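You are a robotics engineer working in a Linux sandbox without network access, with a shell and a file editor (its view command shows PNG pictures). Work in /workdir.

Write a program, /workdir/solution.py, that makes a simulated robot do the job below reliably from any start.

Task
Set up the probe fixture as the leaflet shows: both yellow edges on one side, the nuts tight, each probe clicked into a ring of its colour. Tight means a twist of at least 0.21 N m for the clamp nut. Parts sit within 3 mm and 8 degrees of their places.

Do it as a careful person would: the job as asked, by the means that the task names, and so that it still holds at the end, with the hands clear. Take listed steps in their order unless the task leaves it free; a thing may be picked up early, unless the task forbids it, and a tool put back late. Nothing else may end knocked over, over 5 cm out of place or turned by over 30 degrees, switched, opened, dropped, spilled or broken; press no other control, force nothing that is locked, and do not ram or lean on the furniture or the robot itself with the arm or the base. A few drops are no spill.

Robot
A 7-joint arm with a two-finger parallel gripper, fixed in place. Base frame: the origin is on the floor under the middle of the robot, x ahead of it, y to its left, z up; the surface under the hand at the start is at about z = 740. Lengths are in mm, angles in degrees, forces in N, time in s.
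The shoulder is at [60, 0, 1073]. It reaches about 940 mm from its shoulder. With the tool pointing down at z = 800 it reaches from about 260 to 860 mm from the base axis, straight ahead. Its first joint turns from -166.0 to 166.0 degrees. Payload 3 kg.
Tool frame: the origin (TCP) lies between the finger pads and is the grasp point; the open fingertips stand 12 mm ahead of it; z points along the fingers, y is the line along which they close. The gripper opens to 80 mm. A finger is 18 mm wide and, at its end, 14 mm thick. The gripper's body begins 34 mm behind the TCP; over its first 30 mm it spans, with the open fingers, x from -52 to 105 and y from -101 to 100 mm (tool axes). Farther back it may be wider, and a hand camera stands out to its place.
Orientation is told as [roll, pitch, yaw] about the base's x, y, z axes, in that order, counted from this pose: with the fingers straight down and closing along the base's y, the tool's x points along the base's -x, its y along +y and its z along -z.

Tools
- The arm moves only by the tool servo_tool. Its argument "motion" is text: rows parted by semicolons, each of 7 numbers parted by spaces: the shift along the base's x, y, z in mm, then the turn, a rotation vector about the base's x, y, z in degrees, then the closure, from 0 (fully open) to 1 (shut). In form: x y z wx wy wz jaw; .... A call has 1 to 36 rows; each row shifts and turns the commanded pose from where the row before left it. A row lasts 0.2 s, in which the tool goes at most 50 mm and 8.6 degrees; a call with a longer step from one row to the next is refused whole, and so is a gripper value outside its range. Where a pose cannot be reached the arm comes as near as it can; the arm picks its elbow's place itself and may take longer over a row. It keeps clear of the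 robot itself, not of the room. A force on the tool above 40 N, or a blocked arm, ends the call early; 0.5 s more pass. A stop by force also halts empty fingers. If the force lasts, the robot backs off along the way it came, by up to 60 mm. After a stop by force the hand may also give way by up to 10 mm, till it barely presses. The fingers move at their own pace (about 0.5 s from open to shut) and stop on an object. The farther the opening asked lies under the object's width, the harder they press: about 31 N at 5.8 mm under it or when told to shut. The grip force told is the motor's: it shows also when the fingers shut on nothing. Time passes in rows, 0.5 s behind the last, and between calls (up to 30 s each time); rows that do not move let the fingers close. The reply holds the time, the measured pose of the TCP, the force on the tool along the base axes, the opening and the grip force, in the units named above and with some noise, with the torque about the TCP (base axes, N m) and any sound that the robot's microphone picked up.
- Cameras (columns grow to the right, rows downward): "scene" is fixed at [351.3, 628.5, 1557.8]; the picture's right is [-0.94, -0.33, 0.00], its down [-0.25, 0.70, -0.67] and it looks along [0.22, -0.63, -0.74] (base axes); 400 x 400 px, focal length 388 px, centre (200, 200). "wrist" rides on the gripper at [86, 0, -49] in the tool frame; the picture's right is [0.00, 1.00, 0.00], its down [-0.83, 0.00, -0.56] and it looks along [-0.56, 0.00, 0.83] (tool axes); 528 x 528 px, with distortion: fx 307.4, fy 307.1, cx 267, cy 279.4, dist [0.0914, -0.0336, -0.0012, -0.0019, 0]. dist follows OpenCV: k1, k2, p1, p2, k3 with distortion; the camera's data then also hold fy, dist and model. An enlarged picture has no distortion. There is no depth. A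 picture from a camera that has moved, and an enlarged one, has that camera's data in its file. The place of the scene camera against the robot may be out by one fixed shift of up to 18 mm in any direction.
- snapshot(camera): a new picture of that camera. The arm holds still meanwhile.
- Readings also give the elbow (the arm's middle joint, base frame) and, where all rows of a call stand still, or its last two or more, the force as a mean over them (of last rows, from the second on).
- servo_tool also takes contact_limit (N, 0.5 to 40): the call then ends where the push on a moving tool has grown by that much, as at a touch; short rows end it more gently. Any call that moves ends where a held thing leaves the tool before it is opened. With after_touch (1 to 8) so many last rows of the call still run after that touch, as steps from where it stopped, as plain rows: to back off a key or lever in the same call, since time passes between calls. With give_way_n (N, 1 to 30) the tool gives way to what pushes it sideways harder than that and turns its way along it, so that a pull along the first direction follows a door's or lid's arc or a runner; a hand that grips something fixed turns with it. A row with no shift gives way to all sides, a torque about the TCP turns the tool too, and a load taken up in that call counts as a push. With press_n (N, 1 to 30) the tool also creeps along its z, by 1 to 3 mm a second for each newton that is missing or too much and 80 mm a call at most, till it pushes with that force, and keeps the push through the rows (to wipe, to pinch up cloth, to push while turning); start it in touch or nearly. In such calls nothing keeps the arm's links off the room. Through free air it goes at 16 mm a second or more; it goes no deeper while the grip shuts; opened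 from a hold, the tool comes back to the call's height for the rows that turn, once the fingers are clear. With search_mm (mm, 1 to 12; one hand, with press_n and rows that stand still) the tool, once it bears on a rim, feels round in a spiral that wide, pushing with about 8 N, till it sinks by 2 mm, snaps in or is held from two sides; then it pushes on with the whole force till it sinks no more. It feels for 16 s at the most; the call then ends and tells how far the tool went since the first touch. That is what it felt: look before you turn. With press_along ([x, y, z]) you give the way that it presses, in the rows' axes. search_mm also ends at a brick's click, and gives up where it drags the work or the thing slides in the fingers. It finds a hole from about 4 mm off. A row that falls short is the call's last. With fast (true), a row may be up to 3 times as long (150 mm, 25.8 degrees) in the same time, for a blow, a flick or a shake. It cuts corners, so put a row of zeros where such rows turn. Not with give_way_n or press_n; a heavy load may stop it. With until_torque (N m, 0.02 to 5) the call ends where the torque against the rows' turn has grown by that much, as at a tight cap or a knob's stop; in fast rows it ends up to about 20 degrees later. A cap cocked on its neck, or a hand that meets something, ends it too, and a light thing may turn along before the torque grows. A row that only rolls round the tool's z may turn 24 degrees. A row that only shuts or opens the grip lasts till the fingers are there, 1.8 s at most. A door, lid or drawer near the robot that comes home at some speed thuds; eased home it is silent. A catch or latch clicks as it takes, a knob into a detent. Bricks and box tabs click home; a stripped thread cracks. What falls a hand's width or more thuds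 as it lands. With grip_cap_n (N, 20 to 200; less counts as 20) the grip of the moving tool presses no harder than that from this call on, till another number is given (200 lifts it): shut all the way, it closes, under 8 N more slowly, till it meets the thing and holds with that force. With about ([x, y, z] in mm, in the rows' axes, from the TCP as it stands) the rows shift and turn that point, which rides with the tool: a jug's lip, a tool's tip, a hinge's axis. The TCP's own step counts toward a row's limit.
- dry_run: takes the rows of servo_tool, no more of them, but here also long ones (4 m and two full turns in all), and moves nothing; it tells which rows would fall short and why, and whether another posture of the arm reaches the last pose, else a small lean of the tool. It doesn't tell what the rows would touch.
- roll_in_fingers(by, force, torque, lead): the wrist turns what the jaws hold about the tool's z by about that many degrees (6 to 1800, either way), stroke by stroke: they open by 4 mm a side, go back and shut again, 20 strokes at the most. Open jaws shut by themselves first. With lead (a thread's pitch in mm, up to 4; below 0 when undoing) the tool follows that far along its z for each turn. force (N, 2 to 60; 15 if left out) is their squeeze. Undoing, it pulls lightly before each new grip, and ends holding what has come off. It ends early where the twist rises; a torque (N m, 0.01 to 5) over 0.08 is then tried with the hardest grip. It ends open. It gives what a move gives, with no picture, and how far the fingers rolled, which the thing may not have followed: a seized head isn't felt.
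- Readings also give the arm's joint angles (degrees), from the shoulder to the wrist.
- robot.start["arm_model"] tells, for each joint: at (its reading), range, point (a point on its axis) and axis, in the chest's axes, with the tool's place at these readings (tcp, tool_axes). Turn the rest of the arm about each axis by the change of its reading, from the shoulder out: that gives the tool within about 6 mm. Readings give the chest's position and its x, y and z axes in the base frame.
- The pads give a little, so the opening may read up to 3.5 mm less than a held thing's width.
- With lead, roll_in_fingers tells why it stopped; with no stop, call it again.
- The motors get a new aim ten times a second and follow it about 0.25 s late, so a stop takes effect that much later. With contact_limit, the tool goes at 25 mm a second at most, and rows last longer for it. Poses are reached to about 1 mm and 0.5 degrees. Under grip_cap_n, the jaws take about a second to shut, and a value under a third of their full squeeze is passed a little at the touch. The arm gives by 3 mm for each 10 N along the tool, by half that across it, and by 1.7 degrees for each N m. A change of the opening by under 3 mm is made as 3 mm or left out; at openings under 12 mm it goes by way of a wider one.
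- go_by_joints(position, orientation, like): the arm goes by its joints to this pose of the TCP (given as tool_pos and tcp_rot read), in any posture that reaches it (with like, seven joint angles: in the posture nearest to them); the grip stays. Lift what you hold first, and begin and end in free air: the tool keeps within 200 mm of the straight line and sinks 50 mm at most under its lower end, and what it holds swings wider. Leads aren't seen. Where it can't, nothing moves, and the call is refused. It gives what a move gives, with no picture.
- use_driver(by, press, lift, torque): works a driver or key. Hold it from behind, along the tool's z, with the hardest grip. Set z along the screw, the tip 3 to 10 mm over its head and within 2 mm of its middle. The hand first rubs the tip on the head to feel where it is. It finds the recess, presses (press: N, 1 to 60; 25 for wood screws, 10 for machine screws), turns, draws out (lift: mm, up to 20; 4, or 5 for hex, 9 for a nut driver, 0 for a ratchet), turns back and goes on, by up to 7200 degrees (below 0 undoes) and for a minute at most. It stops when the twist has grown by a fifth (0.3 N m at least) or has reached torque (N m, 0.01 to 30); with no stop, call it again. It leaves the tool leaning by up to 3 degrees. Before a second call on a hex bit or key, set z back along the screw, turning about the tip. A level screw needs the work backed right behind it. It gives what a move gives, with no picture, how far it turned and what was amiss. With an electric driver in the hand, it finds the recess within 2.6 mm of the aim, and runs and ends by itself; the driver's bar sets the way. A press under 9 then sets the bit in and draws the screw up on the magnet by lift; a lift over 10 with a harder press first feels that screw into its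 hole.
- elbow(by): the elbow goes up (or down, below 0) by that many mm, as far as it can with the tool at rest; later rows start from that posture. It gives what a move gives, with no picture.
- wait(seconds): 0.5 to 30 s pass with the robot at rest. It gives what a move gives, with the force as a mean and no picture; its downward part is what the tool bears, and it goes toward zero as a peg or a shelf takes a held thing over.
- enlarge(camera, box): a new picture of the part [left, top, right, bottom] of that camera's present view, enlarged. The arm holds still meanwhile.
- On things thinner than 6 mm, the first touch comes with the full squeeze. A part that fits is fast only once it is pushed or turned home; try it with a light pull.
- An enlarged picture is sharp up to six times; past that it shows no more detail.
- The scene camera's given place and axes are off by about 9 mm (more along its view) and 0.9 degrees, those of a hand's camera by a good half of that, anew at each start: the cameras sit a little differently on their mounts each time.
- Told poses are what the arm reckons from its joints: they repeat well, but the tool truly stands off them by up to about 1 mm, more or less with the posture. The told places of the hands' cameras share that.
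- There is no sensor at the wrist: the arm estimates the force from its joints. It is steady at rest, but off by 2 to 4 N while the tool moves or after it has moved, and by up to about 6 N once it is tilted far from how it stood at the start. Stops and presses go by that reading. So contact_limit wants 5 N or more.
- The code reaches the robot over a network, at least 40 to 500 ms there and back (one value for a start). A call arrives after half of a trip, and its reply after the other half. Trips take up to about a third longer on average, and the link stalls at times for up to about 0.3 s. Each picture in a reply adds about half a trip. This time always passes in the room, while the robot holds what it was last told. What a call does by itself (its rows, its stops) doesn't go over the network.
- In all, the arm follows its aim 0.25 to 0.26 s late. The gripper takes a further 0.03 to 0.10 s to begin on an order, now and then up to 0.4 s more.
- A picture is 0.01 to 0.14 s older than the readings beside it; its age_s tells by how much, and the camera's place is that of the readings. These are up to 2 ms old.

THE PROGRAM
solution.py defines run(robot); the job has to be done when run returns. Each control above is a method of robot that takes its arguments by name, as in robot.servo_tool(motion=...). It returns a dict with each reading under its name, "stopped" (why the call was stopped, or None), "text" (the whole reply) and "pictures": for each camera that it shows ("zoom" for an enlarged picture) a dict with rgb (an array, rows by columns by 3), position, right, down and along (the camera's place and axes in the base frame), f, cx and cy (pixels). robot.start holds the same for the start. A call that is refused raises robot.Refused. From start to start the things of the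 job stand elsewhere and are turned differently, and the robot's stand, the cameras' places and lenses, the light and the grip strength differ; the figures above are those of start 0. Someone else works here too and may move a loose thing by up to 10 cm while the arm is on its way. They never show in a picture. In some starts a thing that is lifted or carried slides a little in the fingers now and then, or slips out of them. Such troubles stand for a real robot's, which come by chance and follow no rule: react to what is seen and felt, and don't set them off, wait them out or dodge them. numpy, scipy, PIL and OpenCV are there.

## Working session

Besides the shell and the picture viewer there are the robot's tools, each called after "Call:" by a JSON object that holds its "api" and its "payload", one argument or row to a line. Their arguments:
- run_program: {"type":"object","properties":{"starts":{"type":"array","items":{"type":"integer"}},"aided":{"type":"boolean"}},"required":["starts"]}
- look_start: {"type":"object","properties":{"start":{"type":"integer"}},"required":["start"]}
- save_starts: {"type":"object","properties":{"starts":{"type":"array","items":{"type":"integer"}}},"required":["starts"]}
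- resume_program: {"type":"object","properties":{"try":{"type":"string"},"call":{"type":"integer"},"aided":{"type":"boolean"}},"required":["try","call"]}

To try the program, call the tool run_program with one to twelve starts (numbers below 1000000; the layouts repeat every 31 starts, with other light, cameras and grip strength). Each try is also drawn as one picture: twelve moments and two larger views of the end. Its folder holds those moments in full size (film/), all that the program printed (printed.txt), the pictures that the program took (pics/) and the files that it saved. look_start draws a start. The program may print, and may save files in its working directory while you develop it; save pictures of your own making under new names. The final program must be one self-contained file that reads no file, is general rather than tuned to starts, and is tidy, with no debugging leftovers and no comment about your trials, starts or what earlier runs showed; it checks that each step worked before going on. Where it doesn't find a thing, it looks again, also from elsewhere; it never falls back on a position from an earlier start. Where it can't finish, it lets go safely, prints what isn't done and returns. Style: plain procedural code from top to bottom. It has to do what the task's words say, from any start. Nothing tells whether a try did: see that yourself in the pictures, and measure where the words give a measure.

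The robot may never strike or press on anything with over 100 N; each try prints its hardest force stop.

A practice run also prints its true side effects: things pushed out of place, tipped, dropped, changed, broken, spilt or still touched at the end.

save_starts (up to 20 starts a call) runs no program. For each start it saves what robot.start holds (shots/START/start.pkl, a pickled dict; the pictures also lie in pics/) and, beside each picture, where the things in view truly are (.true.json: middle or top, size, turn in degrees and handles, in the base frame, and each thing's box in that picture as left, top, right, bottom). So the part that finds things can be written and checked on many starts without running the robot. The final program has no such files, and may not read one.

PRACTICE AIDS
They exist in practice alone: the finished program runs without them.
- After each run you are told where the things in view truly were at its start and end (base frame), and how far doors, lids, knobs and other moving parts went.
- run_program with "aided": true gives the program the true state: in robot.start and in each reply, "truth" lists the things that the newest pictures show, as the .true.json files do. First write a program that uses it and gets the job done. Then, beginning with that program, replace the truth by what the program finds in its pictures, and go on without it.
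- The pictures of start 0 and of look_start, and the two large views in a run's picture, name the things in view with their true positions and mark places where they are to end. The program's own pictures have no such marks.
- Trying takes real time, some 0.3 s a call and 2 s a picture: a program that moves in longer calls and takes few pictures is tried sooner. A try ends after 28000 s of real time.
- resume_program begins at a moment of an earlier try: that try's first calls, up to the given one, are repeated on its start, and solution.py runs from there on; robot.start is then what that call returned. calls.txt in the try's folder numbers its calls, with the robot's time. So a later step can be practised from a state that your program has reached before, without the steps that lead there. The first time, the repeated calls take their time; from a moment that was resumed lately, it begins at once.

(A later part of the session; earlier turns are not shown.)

```bash
cd /workdir && cat src/60_look.py
```

```text
# ---------------------------------------------------------------- finding the things

# kind, which of its directions is up, level and depth of the edges seen from above, step and span of yaw, grain
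RESTS = [("plate", Z, 10, 1, 3, 360, 3.0), ("unit", Z, 57, 2, 6, 180, 2.0), ("jaw", Z, 20, 1, 8, 360, 2.0),
         ("nut", Z, 17, 1, 360, 360, 1.3), ("nut", X, 0, 14, 15, 360, 1.3),
         ("nut", unit((0.8, 0, 0.6)), 10, 14, 20, 360, 1.3), ("probe", X, 0, 6, 10, 360, 1.3),
         ("tube", Z, 70, 1, 360, 360, 1.3), ("tube", X, 0, 9, 8, 180, 2.0)]
RARE_RESTS = [("jaw", X, 17, 8, 8, 180, 2.0), ("jaw", -X, 10, 1, 8, 180, 2.0), ("jaw", Y, 37, 1, 10, 360, 1.3),
              ("unit", -Z, 0, 1, 6, 180, 2.0), ("unit", X, 43, 1, 6, 360, 2.0), ("unit", Y, 27, 1, 6, 360, 2.0),
              ("unit", -Y, 27, 1, 6, 360, 2.0), ("nut", -Z, -3, 4, 360, 360, 1.3),
              ("probe", -Z, -10, 10, 360, 360, 1.3)]
NEEDED = {("jaw", None): 2, ("unit", None): 1, ("tube", None): 2, ("plate", None): 1, ("nut", None): 2,
          **Counter(("probe", colour) for colour, _, _ in RINGS)}
SURE, URGENT = 0.6, 2.0
TILES = [(315, 40), (-315, 40), (120, -130), (-120, -130), (430, -140), (-430, -140), (0, 90),
         (480, 190), (-480, 190), (200, 170), (-200, 170), (0, -260)]


def resting(kind, up, height):
    """The pose of a thing that lies at a height with one of its directions up."""
    return frame(Z * (height - np.min(skin(kind) @ up)), axis_frame(np.zeros(3), up)[:3, :3].T)


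def look(place, radius, distance, slant, heading=None, unlike=(), subject=None):
    """Takes a picture of a place, as nearly from the wanted direction as the arm can."""
    scene, blockers, choices = surroundings(S.held), models_but(subject, S.held), []
    wide = radius > 0.4 * distance
    for aside, steep, off_fingers in product(range(-90, 210, 30), range(8, 57, 8), (22,) if wide else (12, 24)):
        pose = viewpoint(place, distance, outward(place) + aside, steep, off_fingers)
        eye = carry(pose, MOUNT[:3, 3])
        cost = abs(steep - slant) / 12 + np.linalg.norm(turn_between(hand(), pose)) / 150
        if heading is not None:
            cost += angle(turn(Z * heading) @ X, (place - eye) * [1, 1, 0]) / 25
        cost += sum(max(42 - angle(eye - place, view.told[:3, 3] - place), 0) / 5 for view in unlike)
        choices.append((cost + posture(pose)[0], pose, eye))
    best = (np.inf, None)
    for cost, pose, eye in sorted(choices, key=lambda choice: choice[0]):
        if cost >= best[0]:
            break
        if lowest(pose) > S.table + 85 and room(pose, scene, 25) >= 25:
            if subject:
                cost += 4 * obscured(subject.kind, subject.pose, eye, blockers)
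            best = min(best, (cost, pose), key=lambda choice: choice[0])
    if best[1] is None:
        raise Trouble("the camera cannot get a view of the place")
    travel(best[1])
    return take(around(place, radius) * [1, 1, 0] + Z * place[2] if wide else around(place, radius))


def guess_mounts(view):
    """The likeliest seats of the camera on the hand, from where it sees the open fingers' pads."""
    found, guesses = [], []
    for depth in np.arange(-18, 27, 1.5):
        S.mount_error = frame(Z * depth)
        _, score = fit("pads", hand_in(view), [view], [0] * 6, [1.5, 1.2, 1, 0.7], roam=12,
                       mount_slack=[6, 6, 3, 0, 0, 0.5])
        found.append((score, S.mount_error))
    for _, mount_error in sorted(found, key=lambda item: -item[0]):
        if all(np.linalg.norm((mount_error - guess)[:3, 3]) > 1.5 for guess in guesses):
            guesses.append(mount_error)
    return guesses[:3]


def find_base():
    for heading in likely_headings():
        place = S.shoulder * [1, 1, 0] + turn(Z * heading) @ X * 590 + Z * (S.table + DECK)
        travel(viewpoint(place, 480, heading, 22, 20))
        view = take()
        S.mount_error, S.table_colour = guess_mounts(view)[0], plain_colour(view.image)
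        poses = turned_about(frame(Z * S.table), 4)
        for _, pose in spot(chart(view, place, 360, 3.0), "base", Z, DECK, 1, poses, 3, 0.15):
            pose, score = fit("base", pose, [view], [8, 8, 1.5, 0, 0, 3], [5, 3, 2, 2])
            if score > 0.5 and colour_match("base", pose, [view])[0] > 0.25:
                return add_thing("base", pose, loose=False), view
    raise Trouble("the base is not to be seen")


def allow_for_told_mount(views):
    """Takes out of the told camera poses how far they stand ahead of the camera's usual place on the hand."""
    ways = np.vstack([np.column_stack([np.eye(3), view.told[:3, 2]]) for view in views])
    offsets = np.concatenate([(hand_in(view) - view.told_hand)[:3, 3] for view in views])
    ahead = np.linalg.lstsq(ways, offsets, rcond=None)[0][3]
    S.told_ahead += ahead
    for view in views:
        view.told = view.told @ frame(-Z * ahead)


def fit_base_and_camera(pose, mount_error, overview, views):
    """Fits the base's pose and the camera's seat on the hand together, from a guess of each."""
    S.mount_error, slack, turning = mount_error, [8, 8, 2, 0, 0, 2], [0, 0, 0, 0.5, 0.5, 0.5]
    for roam, reaches in ((12, [3, 2]), (4, [2, 1.5]), (0, [2, 1.2, 1]), (0, [2, 1.2, 1])):
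        pose, score = fit("base", pose, views, slack, reaches, roam=roam, mount_slack=turning)
        _, pads = fit("pads", hand_in(overview), [overview], [0] * 6, [1.2, 0.8, 0.7],
                      roam=roam / 4, mount_slack=[4, 4, 4, 0, 0, 0])
    return score * min(pads / 0.8, 1), pose, S.mount_error


def calibrate(base, overview):
    """Learns how the camera sits on the hand, from the base seen from all sides and from the finger pads."""
    place, heading = carry(base.pose, (0, 0, 35)), outward(base.pose[:3, 3])
    outline = carry(base.pose, [*product((-120, 120), (-70, 70), (0, DECK)), (-100, 0, 120), (100, 0, 120)])
    views = []
    for aside, slant, distance in ((0, 12, 310), (-80, 32, 300), (0, 50, 270), (80, 32, 300)):
        travel(viewpoint(place, distance, heading + aside, slant, np.clip(slant, 16, 30) - 2))
        views.append(take(outline))
    allow_for_told_mount([overview] + views)
    fits = [fit_base_and_camera(base.pose, guess, overview, views) for guess in guess_mounts(overview)]
    score, base.pose, S.mount_error = max(fits, key=lambda item: item[0])
    if score < 0.65:
        raise Trouble("the camera could not be calibrated")
    S.table = base.pose[2, 3]
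    return views


def find_leaflet(views):
    found = [judged("leaflet", S.base.pose @ frame((x, 213, 5), turn(X * 60)), views,
                    [10, 10, 2, 2, 2, 3], [10, 7, 5, 3, 2]) for x in range(-130, 131, 13)]
    add_thing("leaflet", max(found, key=lambda item: item[0])[1], loose=False)


def find_board(view, place):
    poses = turned_about(frame(Z * S.table, turn(Z * -30) @ S.base.pose[:3, :3]), 3, 61)
    found = [(*fit(kind, pose, [view], [6, 6, 0, 0, 0, 2], [4, 3, 2, 1.5], roam=8), kind)
             for _, pose in spot(chart(view, place, 230, 4.0), "board", Z, BOARD_TOP, 1, poses, 2, 0.15)
             for kind in ("nest board", "probe board")]
    pose, score, kind = max(found, key=lambda item: item[1], default=(None, 0, None))
    if score > 0.4 and all(thing.kind != kind for thing in S.things):
        add_thing(kind, pose, loose=False)


def judged(kind, pose, views, slack, reaches, others=(), roam=0.0):
    """Fits a thing, and gives its merit by edges and colours, its pose and its colour."""
    pose, score = fit(kind, pose, views, slack, reaches, others, roam)
    match, colour = colour_match(kind, pose, views, others)
    return score * np.sqrt(match), pose, colour


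def all_mounted(kind):
    needed = sum(count for (each, _), count in NEEDED.items() if each == kind)
    return sum(thing.kind == kind and not thing.loose for thing in S.things) >= needed


def recheck(things, view):
    """Forgets the things that a picture does not bear out; gives those back as finds that may still be there."""
    finds = []
    for thing in things:
        others = models_but(thing)
        merit, pose, colour = judged(thing.kind, thing.pose, [view], [2, 2, 3, 4, 4, 4], [3, 2, 1.2], others)
        unseen = obscured(thing.kind, thing.pose, camera(view)[:3, 3], others) > 0.25
        moved = np.linalg.norm(carry(pose, MIDDLES[thing.kind]) - middle_of(thing))
        if thing.merit < SURE or not unseen and (merit < 0.4 or colour != thing.colour or moved > 4):
            forget(thing)
            if unseen or merit > 0.27:
                finds.append((min(thing.merit, SURE - 0.02), thing.pose, thing.colour, thing.kind))
    return finds


def survey(place, radius=225, wanted=None):
    """Takes stock anew of the loose things on a level round a place, and searches harder for a wanted kind."""
    level, place = place[2], place + Z * 10
    view = look(place, radius, 1.4 * radius + 120, 16)
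    eye, S.table_colour = camera(view)[:3, 3], plain_colour(view.image)
    S.lights.append((place, S.table_colour))
    if sum("board" in thing.kind for thing in S.things) < 2:
        find_board(view, place)

    def in_view(point):
        return (np.abs(point - place)[:2].max() < radius and in_picture(view, project(view, point), 25)
                and unobstructed(view, point[None], [])[0])

    found = recheck([thing for thing in S.things if thing.loose and in_view(middle_of(thing))], view)
    fixed = [(MODELS[thing.kind], thing.pose) for thing in S.things if not thing.loose]
    sheets = {grain: chart(view, place, radius + 25, grain) for *_, grain in RESTS}
    rests = [rest for rest in RESTS if not all_mounted(rest[0])] + [rest for rest in RARE_RESTS if rest[0] == wanted]
    for kind, up, top, band, step, span, grain in rests:
        poses = turned_about(resting(kind, up, level + 4), step, span)
        guesses = [grounded(kind, pose, eye) for _, pose in spot(sheets[grain], kind, up, top, band, poses, 40, 0.22)]
        guesses = [pose for pose in guesses if in_view(carry(pose, MIDDLES[kind]))
                   and not explained(kind, pose, 1.0, eye)][:20 if kind in ROUND else 6]
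        if kind == "jaw":
            guesses += [turned_round(kind, pose) for pose in guesses]
        if kind == "probe":
            guesses += [board.pose @ frame((x, y, 28 - PIN_LENGTH)) for board in S.things for x, y in SOCKETS
                        if board.kind == "probe board" and in_view(carry(board.pose, (x, y, 38)))]
        for guess in guesses:
            merit, pose, colour = judged(kind, guess, [view], [3, 3, 3, 6, 6, 6], [2.5, 2, 1.5, 1.2], fixed)
            found.append((merit * (0.65 if merit > 0.3 and sunken(kind, pose) else 1), pose, colour, kind))
        admit([find for find in found if find[0] > 0.72], eye)
    admit([find for find in found if find[0] > (0.33 if find[3] == wanted else 0.42)], eye)


def grounded(kind, pose, eye):
    """A pose slid along the line of sight till the thing rests on what is under it."""
    middle = carry(pose, MIDDLES[kind])
    drop = carry(pose, skin(kind))[:, 2].min() - floor_under(middle[None])[0]
    return shifted(pose, on_level(eye, middle, middle[2] - drop) - middle)


def turned_round(kind, pose):
    middle = frame(carry(pose, MIDDLES[kind]))
    return middle @ flat_frame(0, 0, 0, 180) @ inverse(middle) @ pose


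def obscured(kind, pose, eye, others):
    """The share of a thing's upper half that other things hide from an eye."""
    points = carry(pose, thinned(skin(kind), 60))
    return covered(others, eye, points[points[:, 2] >= np.median(points[:, 2])]).mean()


def admit(finds, eye):
    """Adds finds to the known things, and drops doubtful ones of a kind that is complete."""
    for merit, pose, colour, kind in sorted(finds, key=lambda find: -find[0]):
        dud = any(k == kind and np.linalg.norm(place - carry(pose, MIDDLES[kind])) < 12 for k, place in S.duds)
        if not (dud and merit < 0.75) and not explained(kind, pose, merit, eye):
            add_thing(kind, pose, colour, merit=merit)
    sure = Counter((thing.kind, thing.colour) for thing in S.things if thing.merit > SURE)
    S.things = [t for t in S.things if t.merit > SURE or sure[t.kind, t.colour] < NEEDED.get((t.kind, t.colour), 0)]


def explained(kind, pose, merit, eye):
    """Whether what was taken for a thing is rather a part of one that is known."""
    middle = carry(pose, MIDDLES[kind])
    beneath = on_level(eye, middle, max(middle[2] - 12, floor_under(middle[None])[0] + 2))
    points = carry(pose, thinned(skin(kind), 100))
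    for thing in S.things:
        back = inverse(thing.pose)
        if thing.kind == kind and np.linalg.norm(middle_of(thing) - middle) < 11:
            return True
        if thing.kind in MIDDLES and np.linalg.norm(middle_of(thing) - middle) < 150:
            solids = bodies(MODELS[thing.kind])
            if any(np.mean(distance_to(solid, carry(back, points)) < -2) > 0.1 for solid in solids):
                return True
        for label in [solid for solid in MODELS[thing.kind] if solid.colour == "label"]:
            under = carry(back, on_level(eye, middle, carry(thing.pose, label.middle)[2]))
            if kind in ("tube", "jaw") and merit < 0.72 and distance_to(label, under) < 6:
                return True
    return (obscured(kind, pose, eye, models_but()) > 0.45
            or merit < 0.7 and covered(models_but(), eye, beneath[None])[0])


def stock(kind, colour, least=0.0, but=()):
    things = [t for t in S.things if t.loose and (t.kind, t.colour) == (kind, colour) and t.merit > least
              and all(t is not other for other in but)]
    return sorted(things, key=lambda thing: -thing.merit)


def take_stock():
    for x, y in TILES[:7]:
        survey(carry(S.base.pose, (x, y, 0)))
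        if all(len(stock(*key, SURE)) >= count for key, count in NEEDED.items()):
            break


def other_lies(kind, pose):
    """Poses that a thing might have in place of the one it was taken to have, each with how far it may roam."""
    middle = carry(pose, MIDDLES[kind])
    if kind == "nut":
        turns = [turn(Z * yaw) @ turn(Y * tilt) for tilt in (0, 28, 55, 90, 125, 180)
                 for yaw in range(0, 360 if tilt % 180 else 1, 30)]
    else:
        turns = [turn(20 * axis) @ pose[:3, :3] for axis in (X, -X, Y, -Y, Z / 2, -Z / 2, Z, -Z, 9 * Z)]
    lies = [(frame(middle - axes @ MIDDLES[kind], axes), 8) for axes in turns]
    if kind in ("tube", "probe") and abs(pose[2, 2]) < 0.6:
        level = axis_frame(np.zeros(3), pose[:3, 2] * [1, 1, 0])
        level = on_table(kind, level, np.array([*middle[:2], floor_under(middle[None])[0]]))
        lies += [(level, 8)] + [(shifted(level, aside * level[:3, 1]), 0) for aside in range(-8, 9, 4)]
    return lies


def twins(kind, pose):
    """The other poses in which the bulk of a thing fills the same room."""
    turns = {"jaw": [Y * 90, Y * 180, Y * 270], "plate": [Z * 180]}.get(kind, [])
    bulk = frame(MODELS[kind][0].middle)
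    return [pose @ bulk @ frame(axes=turn(by)) @ inverse(bulk) for by in turns]


def measure(thing, views, thorough):
    """The best fit of a known thing in some pictures: its merit, pose and colour."""
    def tried(starts, reaches):
        return sorted((judged(kind, pose, views, [4, 4, 4, 8, 8, 8], reaches, models_but(thing), roam)
                       for pose, roam in starts), key=lambda item: -item[0])

    def best():
        return max(fits, key=lambda item: item[0])

    kind, closely = thing.kind, [2.5, 2, 1.5, 1, 0.7]
    fits = tried([(thing.pose, 0), (thing.pose, 8)], closely)
    for again in (False, True):
        if thorough and best()[0] < 0.75:
            rough = tried(other_lies(kind, best()[1] if again else thing.pose), closely[:3])
            fits += tried([(pose, 0) for _, pose, _ in rough[:4]], closely[1:])
    fits += tried([(pose, 0) for pose in twins(kind, best()[1])], closely)
    fits = [each for each in fits if not sunken(kind, each[1])] + [(0, None, None)]
    return best()


def label_side(pose, views):
    """The unit's pose, turned half round if its label proves to be on the other side."""
    votes = 0.0
    for view, side in product(views, SIDES):
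        places = carry(pose, [(x, side * 27, z) for x in range(-30, 31, 5) for z in (40, 44, 48)])
        facing = side * pose[:3, 1] @ unit(camera(view)[:3, 3] - places[0])
        tone = tones(sample(view.image, project(view, places)[None])[0])
        votes += max(facing - 0.1, 0) * side * (np.mean(tone[:, 0] > 0.4) - 0.25)
    return pose @ flat_frame(0, 0, 0, 180 * (votes > 0))


def examine(thing):
    """Measures a loose thing and its neighbours closely from two sides; tells if it is there."""
    place = middle_of(thing)
    size = np.linalg.norm(skin(thing.kind) - MIDDLES[thing.kind], axis=1).max()
    radius, heading = size + 35, None
    S.table_colour = min(S.lights, key=lambda light: np.linalg.norm(light[0] - place))[1]
    if thing.kind == "unit":
        across = thing.pose[:3, 1]
        heading = bearing(across * np.sign(across @ (place - S.shoulder)))
    views = [look(place, radius, 130 + 1.7 * radius, 32, heading, subject=thing)]
    views.append(look(place, radius, 130 + 1.7 * radius, 16, unlike=views, subject=thing))
    for each in [thing] + [t for t in S.things if t.loose and t is not thing]:
        if each is thing or all(in_picture(view, project(view, middle_of(each)), 70) for view in views):
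            best = measure(each, views, each is thing)
            if best[0] > (0.46 if each is thing else 0.5):
                each.merit, each.pose, each.colour = best
            elif each is thing or each.merit < SURE:
                S.duds.append((each.kind, middle_of(each)))
                forget(each)
                if each is thing:
                    return False
    for board in [t for t in S.things if "board" in t.kind and np.linalg.norm(t.pose[:3, 3] - place) < 190]:
        pose, score = fit(board.kind, board.pose, views, [2, 2, 0, 0, 0, 0.4], [3, 2, 1.2], models_but(board))
        board.pose = pose if score > 0.5 else board.pose
    if thing.kind == "unit":
        thing.pose = label_side(thing.pose, views)
    return True


def search_plan(near):
    """Where to survey for a thing, nearest places first, and how widely."""
    tiles = sorted(carry(S.base.pose, [(x, y, 0) for x, y in TILES]), key=lambda tile: np.linalg.norm(tile - near))
    tops = [carry(t.pose, (0, 0, PLATE_TOP - PLATE_FOOT)) for t in S.things if t.kind == "plate" and not t.loose]
    return ([(near * [1, 1, 0] + Z * S.table, 160)] + [(top, 130) for top in tops]
            + [(tile, radius) for radius in (225, 160) for tile in tiles])


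def locate(kind, colour, near=None, but=()):
    """Finds a loose thing of a kind: where it was last seen, round that place, or anywhere."""
    kit = carry(S.base.pose, (*TILES[kind not in ("nut", "probe")], 0))
    places = search_plan(kit if near is None else near)
    suspects = [thing for thing in S.things if thing.loose and thing.kind == kind and thing.colour != colour]
    suspects.sort(key=lambda thing: np.linalg.norm(middle_of(thing) - places[0][0]))
    for _ in range(80):
        known = stock(kind, colour, but=[*but, *S.shunned])
        if known:
            thing, place = known[0], middle_of(known[0])
            trusted = thing.merit > SURE
            if examine(thing) and thing.colour == colour:
                return thing
            if trusted:
                survey(*search_plan(place)[0], kind)
        elif suspects and len(places) < 2 * len(TILES):
            suspect = suspects.pop(0)
            if any(suspect is thing for thing in S.things):
                examine(suspect)
        elif places:
            survey(*places.pop(0), kind)
        else:
            break
    S.duds, S.shunned = [], []
    raise Trouble(f"no {colour + ' ' if colour else ''}{kind} is to be seen")
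```

```bash
cd /workdir && cat src/65_plan.py
```

```text
# ---------------------------------------------------------------- choosing grasps

Grip = namedtuple("Grip", "axis width patch aims cost")
Plan = namedtuple("Plan", "cost hand source width spare goal")
PAD_MIDDLE, PLAY, TIGHT, CLEARANCE = 3.25, 2.0, -0.8, 1.6


def grip(axis, width, spans, aims, cost=0.0):
    """A way to hold a thing: the line of closing, the width, where the pads may bear, where to aim them."""
    patch = np.array(list(product(*(np.linspace(a, b, int((b - a) / 1.5) + 1) for a, b in spans))))
    return Grip(axis, width, patch, list(product(*aims)), cost)


GRIPS = {
    "jaw": [grip(Y, 73.6, [(-9, 23), (0, 0), (1, 19)], [(3, 10, 16), [0], (11, 15)], 0.3),
            grip(X, 20, [(0, 0), (-28, 28), (1, 19)], [[0], (0, -8, 8, -15, 15), (11, 15)]),
            grip(Z, 20, [(-9, 9), (-36, 36), (10, 10)], [[0], (0, -15, 15, -28, 28), [10]])],
    "unit": [grip(Y, 55.5, [(-42, 42), (0, 0), (35, 57)], [(0, -12, 12), [0], (45, 49)]),
             grip(Y, 55.5, [(-42, 42), (0, 0), (1, 34)], [(0, -30, 30), [0], (10, 22)], 1.0),
             grip(Z, 58, [(-42, 42), (-26, 26), (29, 29)], [(0, -30, 30), (-16, 16), [29]], 1.0)],
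    "tube": [grip(Y, 18, [(0, 0), (0, 0), (0, 70)], [[0], [0], (6, 12, 20, 35, 50, 58, 64)]),
             grip(Z, 70, [(-6, 6), (-6, 6), (35, 35)], [[0], [0], [35]], 2.0)],
    "plate": [grip(Y, 56, [(-99, 99), (0, 0), (1, 9)], [range(-90, 91, 15), [0], [7]])]
    + [grip(turn(X * s * roll) @ Y, 57, [(-99, 99), (0, 0), (z, z)], [range(-90, 91, 15), [0], [5]], roll / 6)
       for s in SIDES for roll, z in ((10, 5), (16, 2))],
    "nut": [grip(Y, 28, [(0, 0), (0, 0), (6, 17)], [[0], [0], (12, 14)]),
            grip(Z, 17, [(-6, 6), (-6, 6), (8.5, 8.5)], [(0, -4, 4), [0], [8.5]], 2.0)],
    "probe": [grip(Y, 12, [(0, 0), (0, 0), (19, 44)], [[0], [0], (14, 17, 21, 26, 32, 36, 39, 42, 46, 49)]),
              grip(Y, 4, [(0, 0), (0, 0), (2, 19)], [[0], [0], (-3, 0, 3, 7)], 1.5),
              grip(Z, 45, [(-2, 2), (-2, 2), (22.5, 22.5)], [[0], (0, -4, 4, -7, 7), [22.5]], 2.0)],
}
# The directions that are up as a thing lies on the table, by how many more times it has to be put down.
TURNINGS = {"jaw": [[Z], [X, -X, Y]], "unit": [[Z], [X, -X], [Y, -Y, -Z]], "tube": [[Z], [X]], "plate": [[Z]],
            "nut": [[Z], [X], [-Z]], "probe": [[X]]}
STEEPEST = {"jaw": 62, "unit": 62, "tube": 49, "plate": 49, "nut": 49, "probe": 49}
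TOLERABLE_LEVER = {"jaw": 40, "unit": 12, "tube": 90, "plate": 30, "nut": 40, "probe": 40}


def alike(kind, pose, rolls=(0,)):
    """A pose, or for a round thing its turns about its own axis that the fingers can meet."""
    if kind not in ROUND:
        return [pose]
    yaws = range(0, 360, 15) if abs(pose[2, 2]) > 0.9 else [half + roll for half in (0, 180) for roll in rolls]
    return [axis_frame(pose[:3, 3], pose[:3, 2]) @ flat_frame(0, 0, 0, yaw) for yaw in yaws]


def lean_cost(kind, along):
    """What it costs that the fingers point this way rather than straight down."""
    lean = np.degrees(np.arccos(np.clip(-along[..., 2], -1, 1)))
    return np.where(lean < STEEPEST[kind], 0.7 * (lean / 45) ** 2 + lean / 150, np.inf)


def grasps(kind, pose):
    """All grasps of a thing that keep the fingertips off its support, each with a cost, cheapest first."""
    found, sources = [], alike(kind, pose, (0, 12, -12, 24, -24)[:3 if kind == "probe" else 5])
    for source, way_to_hold, tilt in product(sources, GRIPS[kind], np.arange(0, 360, 7.5)):
        for y in [way_to_hold.axis] + [-way_to_hold.axis] * (kind not in ROUND or way_to_hold.axis is Z):
            z = turn(y * tilt) @ axis_frame(np.zeros(3), y)[:3, 0]
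            axes = source[:3, :3] @ np.column_stack([np.cross(y, z), y, z])
            if abs(axes[2, 1]) > 0.45 or axes[2, 2] > -np.cos(np.radians(STEEPEST[kind])):
                continue
            tips = corners(finger_solids(way_to_hold.width, PLAY)[::3]) @ axes.T
            patch = carry(source, way_to_hold.patch)
            upward = (Z - axes[:, 1] * axes[2, 1]) / (1 - axes[2, 1] ** 2)
            for aim in way_to_hold.aims:
                place = carry(source, aim) - PAD_MIDDLE * axes[:, 2]
                place += upward * max(CLEARANCE - headroom(place + tips), 0)
                on_pad = (patch - place) @ axes
                touched = patch[(np.abs(on_pad[:, 0]) <= 9) & (np.abs(on_pad[:, 2] - PAD_MIDDLE) <= 8.75)]
                extent = np.linalg.norm(np.ptp(touched, axis=0)) if len(touched) else 0
                if extent > 2.9:
                    lever = np.linalg.norm(touched.mean(0) - carry(source, MIDDLES[kind]))
                    cost = way_to_hold.cost + 6 / extent + lever / TOLERABLE_LEVER[kind]
                    cost += lean_cost(kind, axes[:, 2]) + 7 * abs(source[2, 1]) * (kind in ROUND)
                    found.append((cost, frame(place, axes), source, way_to_hold.width))
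    return sorted(found, key=lambda grasp: grasp[0])


def hand_cost(pose, width, scene, least=0.6):
    """How hard a pose is on the arm and how close it comes to things, and the room beside the fingers."""
    strain, twist = posture(pose)
    if np.isinf(strain):
        return np.inf, 0
    solids = finger_solids(width, PLAY)
    fingers = gap(solids, pose, scene, 9)
    if fingers < least or headroom(carry(pose, corners(solids))) < 0.3:
        return np.inf, 0
    body = min(gap(HAND_BODY, pose, scene, 14), headroom(carry(pose, corners(HAND_BODY[:-1]))),
               wrist_gap(pose, twist, scene) + 5)
    if body < 1:
        return np.inf, 0
    failures = sum(np.linalg.norm(pose[:3, 3] - failed[:3, 3]) < 12 and abs(pose[:3, 1] @ failed[:3, 1]) > 0.9
                   and angle(pose[:3, 2], failed[:3, 2]) < 15 for failed in S.failed_poses)
    tightness = max(4 - fingers, 0) ** 2 / 8 + max(14 - body, 0) ** 2 / 100 + max(3 - body, 0)
    return strain + 2 * failures + tightness, fingers


def good_to_mount(kind, on_thing):
    """Whether a grasp will do for mounting: a nut is held on its axis, the plate squarely by its middle."""
    if kind == "nut":
        return on_thing[2, 2] < -0.9995 and np.hypot(*on_thing[:2, 3]) < 0.7
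    return kind != "plate" or abs(on_thing[0, 3]) < 50 and abs(on_thing[2, 1]) < 0.1


def best_move(thing, pose, goals, to_mount=False):
    """The cheapest grasp by which a thing gets from a pose to one of some goals, each with its cost."""
    scene, own = surroundings(thing), (skin(thing.kind), [])
    extras, ends = np.array([extra for extra, _ in goals]), np.reshape([end for _, end in goals], (-1, 4, 4))
    best = Plan(np.inf, *[None] * 5)
    for cost, at, source, width in grasps(thing.kind, pose):
        if cost >= best.cost:
            break
        on_thing = inverse(source) @ at
        totals = cost + extras + lean_cost(thing.kind, ends[:, :3, :3] @ on_thing[:3, 2])
        if totals.min(initial=np.inf) >= best.cost or to_mount and not good_to_mount(thing.kind, on_thing):
            continue
        here, spare = hand_cost(at, width, scene, TIGHT)
        if np.isinf(here) or gap(HAND_BODY + finger_solids(width + 2 * PLAY), on_thing, own, 2) < 1.5:
            continue
        totals += here
        for k in np.argsort(totals):
            if totals[k] >= best.cost:
                break
            total = totals[k] + hand_cost(ends[k] @ on_thing, width, scene)[0]
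            if total < best.cost:
                best = Plan(total, at, source, width, spare, ends[k])
    return best


def free_spot(thing):
    """A bare place on the table, near the robot, where a thing can be put down and taken anew."""
    points = surroundings(thing)[0]
    size = np.linalg.norm((skin(thing.kind) - MIDDLES[thing.kind])[:, :2], axis=1).max()
    spots = carry(S.base.pose, list(product(range(-160, 161, 40), (-135, -165, -195), [0])))
    free = [min(np.linalg.norm((points - spot)[:, :2], axis=1).min(), max(size + 30, 80))
            - abs(distance_out(spot) - 450) / 8 - np.linalg.norm(spot - S.base.pose[:3, 3]) / 20 for spot in spots]
    return spots[np.argmax(free)]


def on_table(kind, pose, spot):
    """A pose shifted so that the thing touches the table at a spot."""
    return shifted(pose, spot - carry(pose, MIDDLES[kind]) * [1, 1, 0] - Z * carry(pose, skin(kind))[:, 2].min())


def laid_down(kind, spot, up, yaw, tip=0):
    """The pose of a thing that lies on the table at a spot, maybe still tipped a little."""
    return on_table(kind, frame(axes=turn(Z * yaw) @ turn(Y * tip)) @ resting(kind, up, 0), spot)


def ways_down(kind, spot, up, yaw):
    """The poses, each with a cost, from which a thing that is let go comes to lie in a given way."""
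    poses = [(0, pose) for pose in either_way(kind, laid_down(kind, spot, up, yaw))]
    if kind == "nut":
        poses += [(0.5, laid_down(kind, spot, up, spin, tip) @ flat_frame(0, 0, 0, roll)) for tip in (15, -15)
                  for spin, roll in (product(range(0, 360, 15), [0]) if up[2] else [(yaw, 0), (yaw, 180)])]
    return [(cost + drop / 4, shifted(pose, Z * drop)) for cost, pose in poses for drop in (0, 2, 6, 12)]


def by_way_of_table(thing, goals):
    """The cheapest way to put a thing down so that it is a step nearer to being taken for its goals."""
    kind, spot, to_mount = thing.kind, free_spot(thing), True
    for ups in TURNINGS[kind]:
        stops = []
        for up in ups:
            for yaw in range(0, 1 if kind in ROUND and up[2] else 360, 30):
                onward = best_move(thing, laid_down(kind, spot, up, yaw), goals, to_mount).cost
                if np.isfinite(onward):
                    stops += [(onward + cost, pose) for cost, pose in ways_down(kind, spot, up, yaw)]
        goals, to_mount = stops, False
        plan = best_move(thing, thing.pose, goals)
        if np.isfinite(plan.cost):
            break
    return plan


def ways_aside(thing):
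    """The poses, each with a cost, from which a thing can be left on a free place, however it then lies."""
    spot = free_spot(thing)
    return [(rank + cost, pose) for rank, ups in enumerate(TURNINGS[thing.kind]) for up in ups
            for yaw in range(0, 360, 45) for cost, pose in ways_down(thing.kind, spot, up, yaw)]


def way_to_unload():
    """The best pose in which to leave the held thing on the table, if need be tilted as it is."""
    kind, scene, spot = S.held.kind, surroundings(S.held), free_spot(S.held)
    stops = ways_aside(S.held) + [(5, on_table(kind, pose, spot)) for pose in turned_about(hand() @ S.grip, 30)]
    costs = [cost + lean_cost(kind, at[:3, 2]) for cost, pose in stops for at in [pose @ inverse(S.grip)]]
    costs = [cost + hand_cost(pose @ inverse(S.grip), S.held_width, scene)[0] if np.isfinite(cost) else cost
             for cost, (_, pose) in zip(costs, stops)]
    return stops[np.argmin(costs)][1] if np.isfinite(min(costs)) else on_table(kind, hand() @ S.grip, spot)


def blockers(thing):
    """The loose neighbours of a thing, first those that alone keep the hand from it, and the nearest."""
    def away(other):
        return np.linalg.norm(middle_of(other) - middle_of(thing))

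    def blocked_without(other):
        scene = surroundings(thing, other)
        return all(np.isinf(hand_cost(at, width, scene)[0]) for _, at, _, width in choices)

    choices = grasps(thing.kind, thing.pose)
    near = [other for other in S.things if other.loose and other is not thing and away(other) < 110]
    return sorted(near, key=lambda other: (blocked_without(other), away(other)))


def ways_out(thing):
    """The shortest level shifts by which a thing can slide into the open, and nearer if it lies far out."""
    scene, solids, shifts = surroundings(thing), bodies(MODELS[thing.kind]), []
    own = carry(thing.pose, thinned(skin(thing.kind), 60))
    walls = scene[0][scene[0][:, 2] > own[:, 2].min() + 3, :2]
    for yaw in range(0, 360, 20):
        along = turn(Z * yaw) @ S.base.pose[:3, 0]
        for far in range(5, 150, 5):
            if gap(solids, shifted(thing.pose, far * along + 3 * Z), scene, 1) < -1.5:
                break
            near_enough = distance_out(middle_of(thing) + far * along) < max(800, distance_out(middle_of(thing)) - 30)
            if near_enough and cdist((own + far * along)[:, :2], walls).min() > 25:
                shifts.append((far + 10) * along)
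                break
    return sorted(shifts, key=np.linalg.norm)[:8]


def way_to_shove(thing):
    """The best stroke of the shut fingers, from behind a thing or on top of it: its cost, first pose and shift."""
    scene, own, middle = surroundings(thing), carry(thing.pose, skin(thing.kind)), middle_of(thing)
    tips = np.array(list(product((-9, 9), (-15, 15), [12])))
    leans = [turn(Z * yaw) @ S.base.pose[:3, 0] * lean for lean in (0, 15, 27, 36, 48)
             for yaw in range(0, 360 if lean else 1, 45)]
    best = (np.inf, None, None)
    for shift, yaw, lean in product(ways_out(thing), range(0, 360, 30), leans):
        axes, along = attitude(bearing(S.base.pose[:3, 0]) + yaw, lean), unit(shift)
        rim = tips @ axes.T
        centred = middle - rim[rim[:, 2] < rim[:, 2].min() + 1].mean(0)
        behind = centred + along * (np.min(own @ along) - 3 - np.max((centred + rim) @ along))
        behind[2] += CLEARANCE - headroom(behind + rim)
        on_top = centred - 2 * along + Z * (own[:, 2].max() - middle[2] - 1.5)
        for place, extra in ((behind, 0), (on_top, 2)):
            cost = extra + np.linalg.norm(shift) / 50 + np.linalg.norm(lean) / 40
            for share in (0, 1, 0.5):
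                if cost < best[0]:
                    cost += hand_cost(frame(place + share * shift, axes), -PLAY, scene)[0] / 3
            if cost < best[0]:
                best = (cost, frame(place, axes), shift)
    return best


def either_way(kind, pose):
    """All poses in which a thing looks and serves the same."""
    poses = alike(kind, pose)
    if kind in ("tube", "jaw"):
        over = frame(Z * 2 * MIDDLES[kind][2], turn(X * 180))
        poses += [each @ over for each in poses]
    return poses
```

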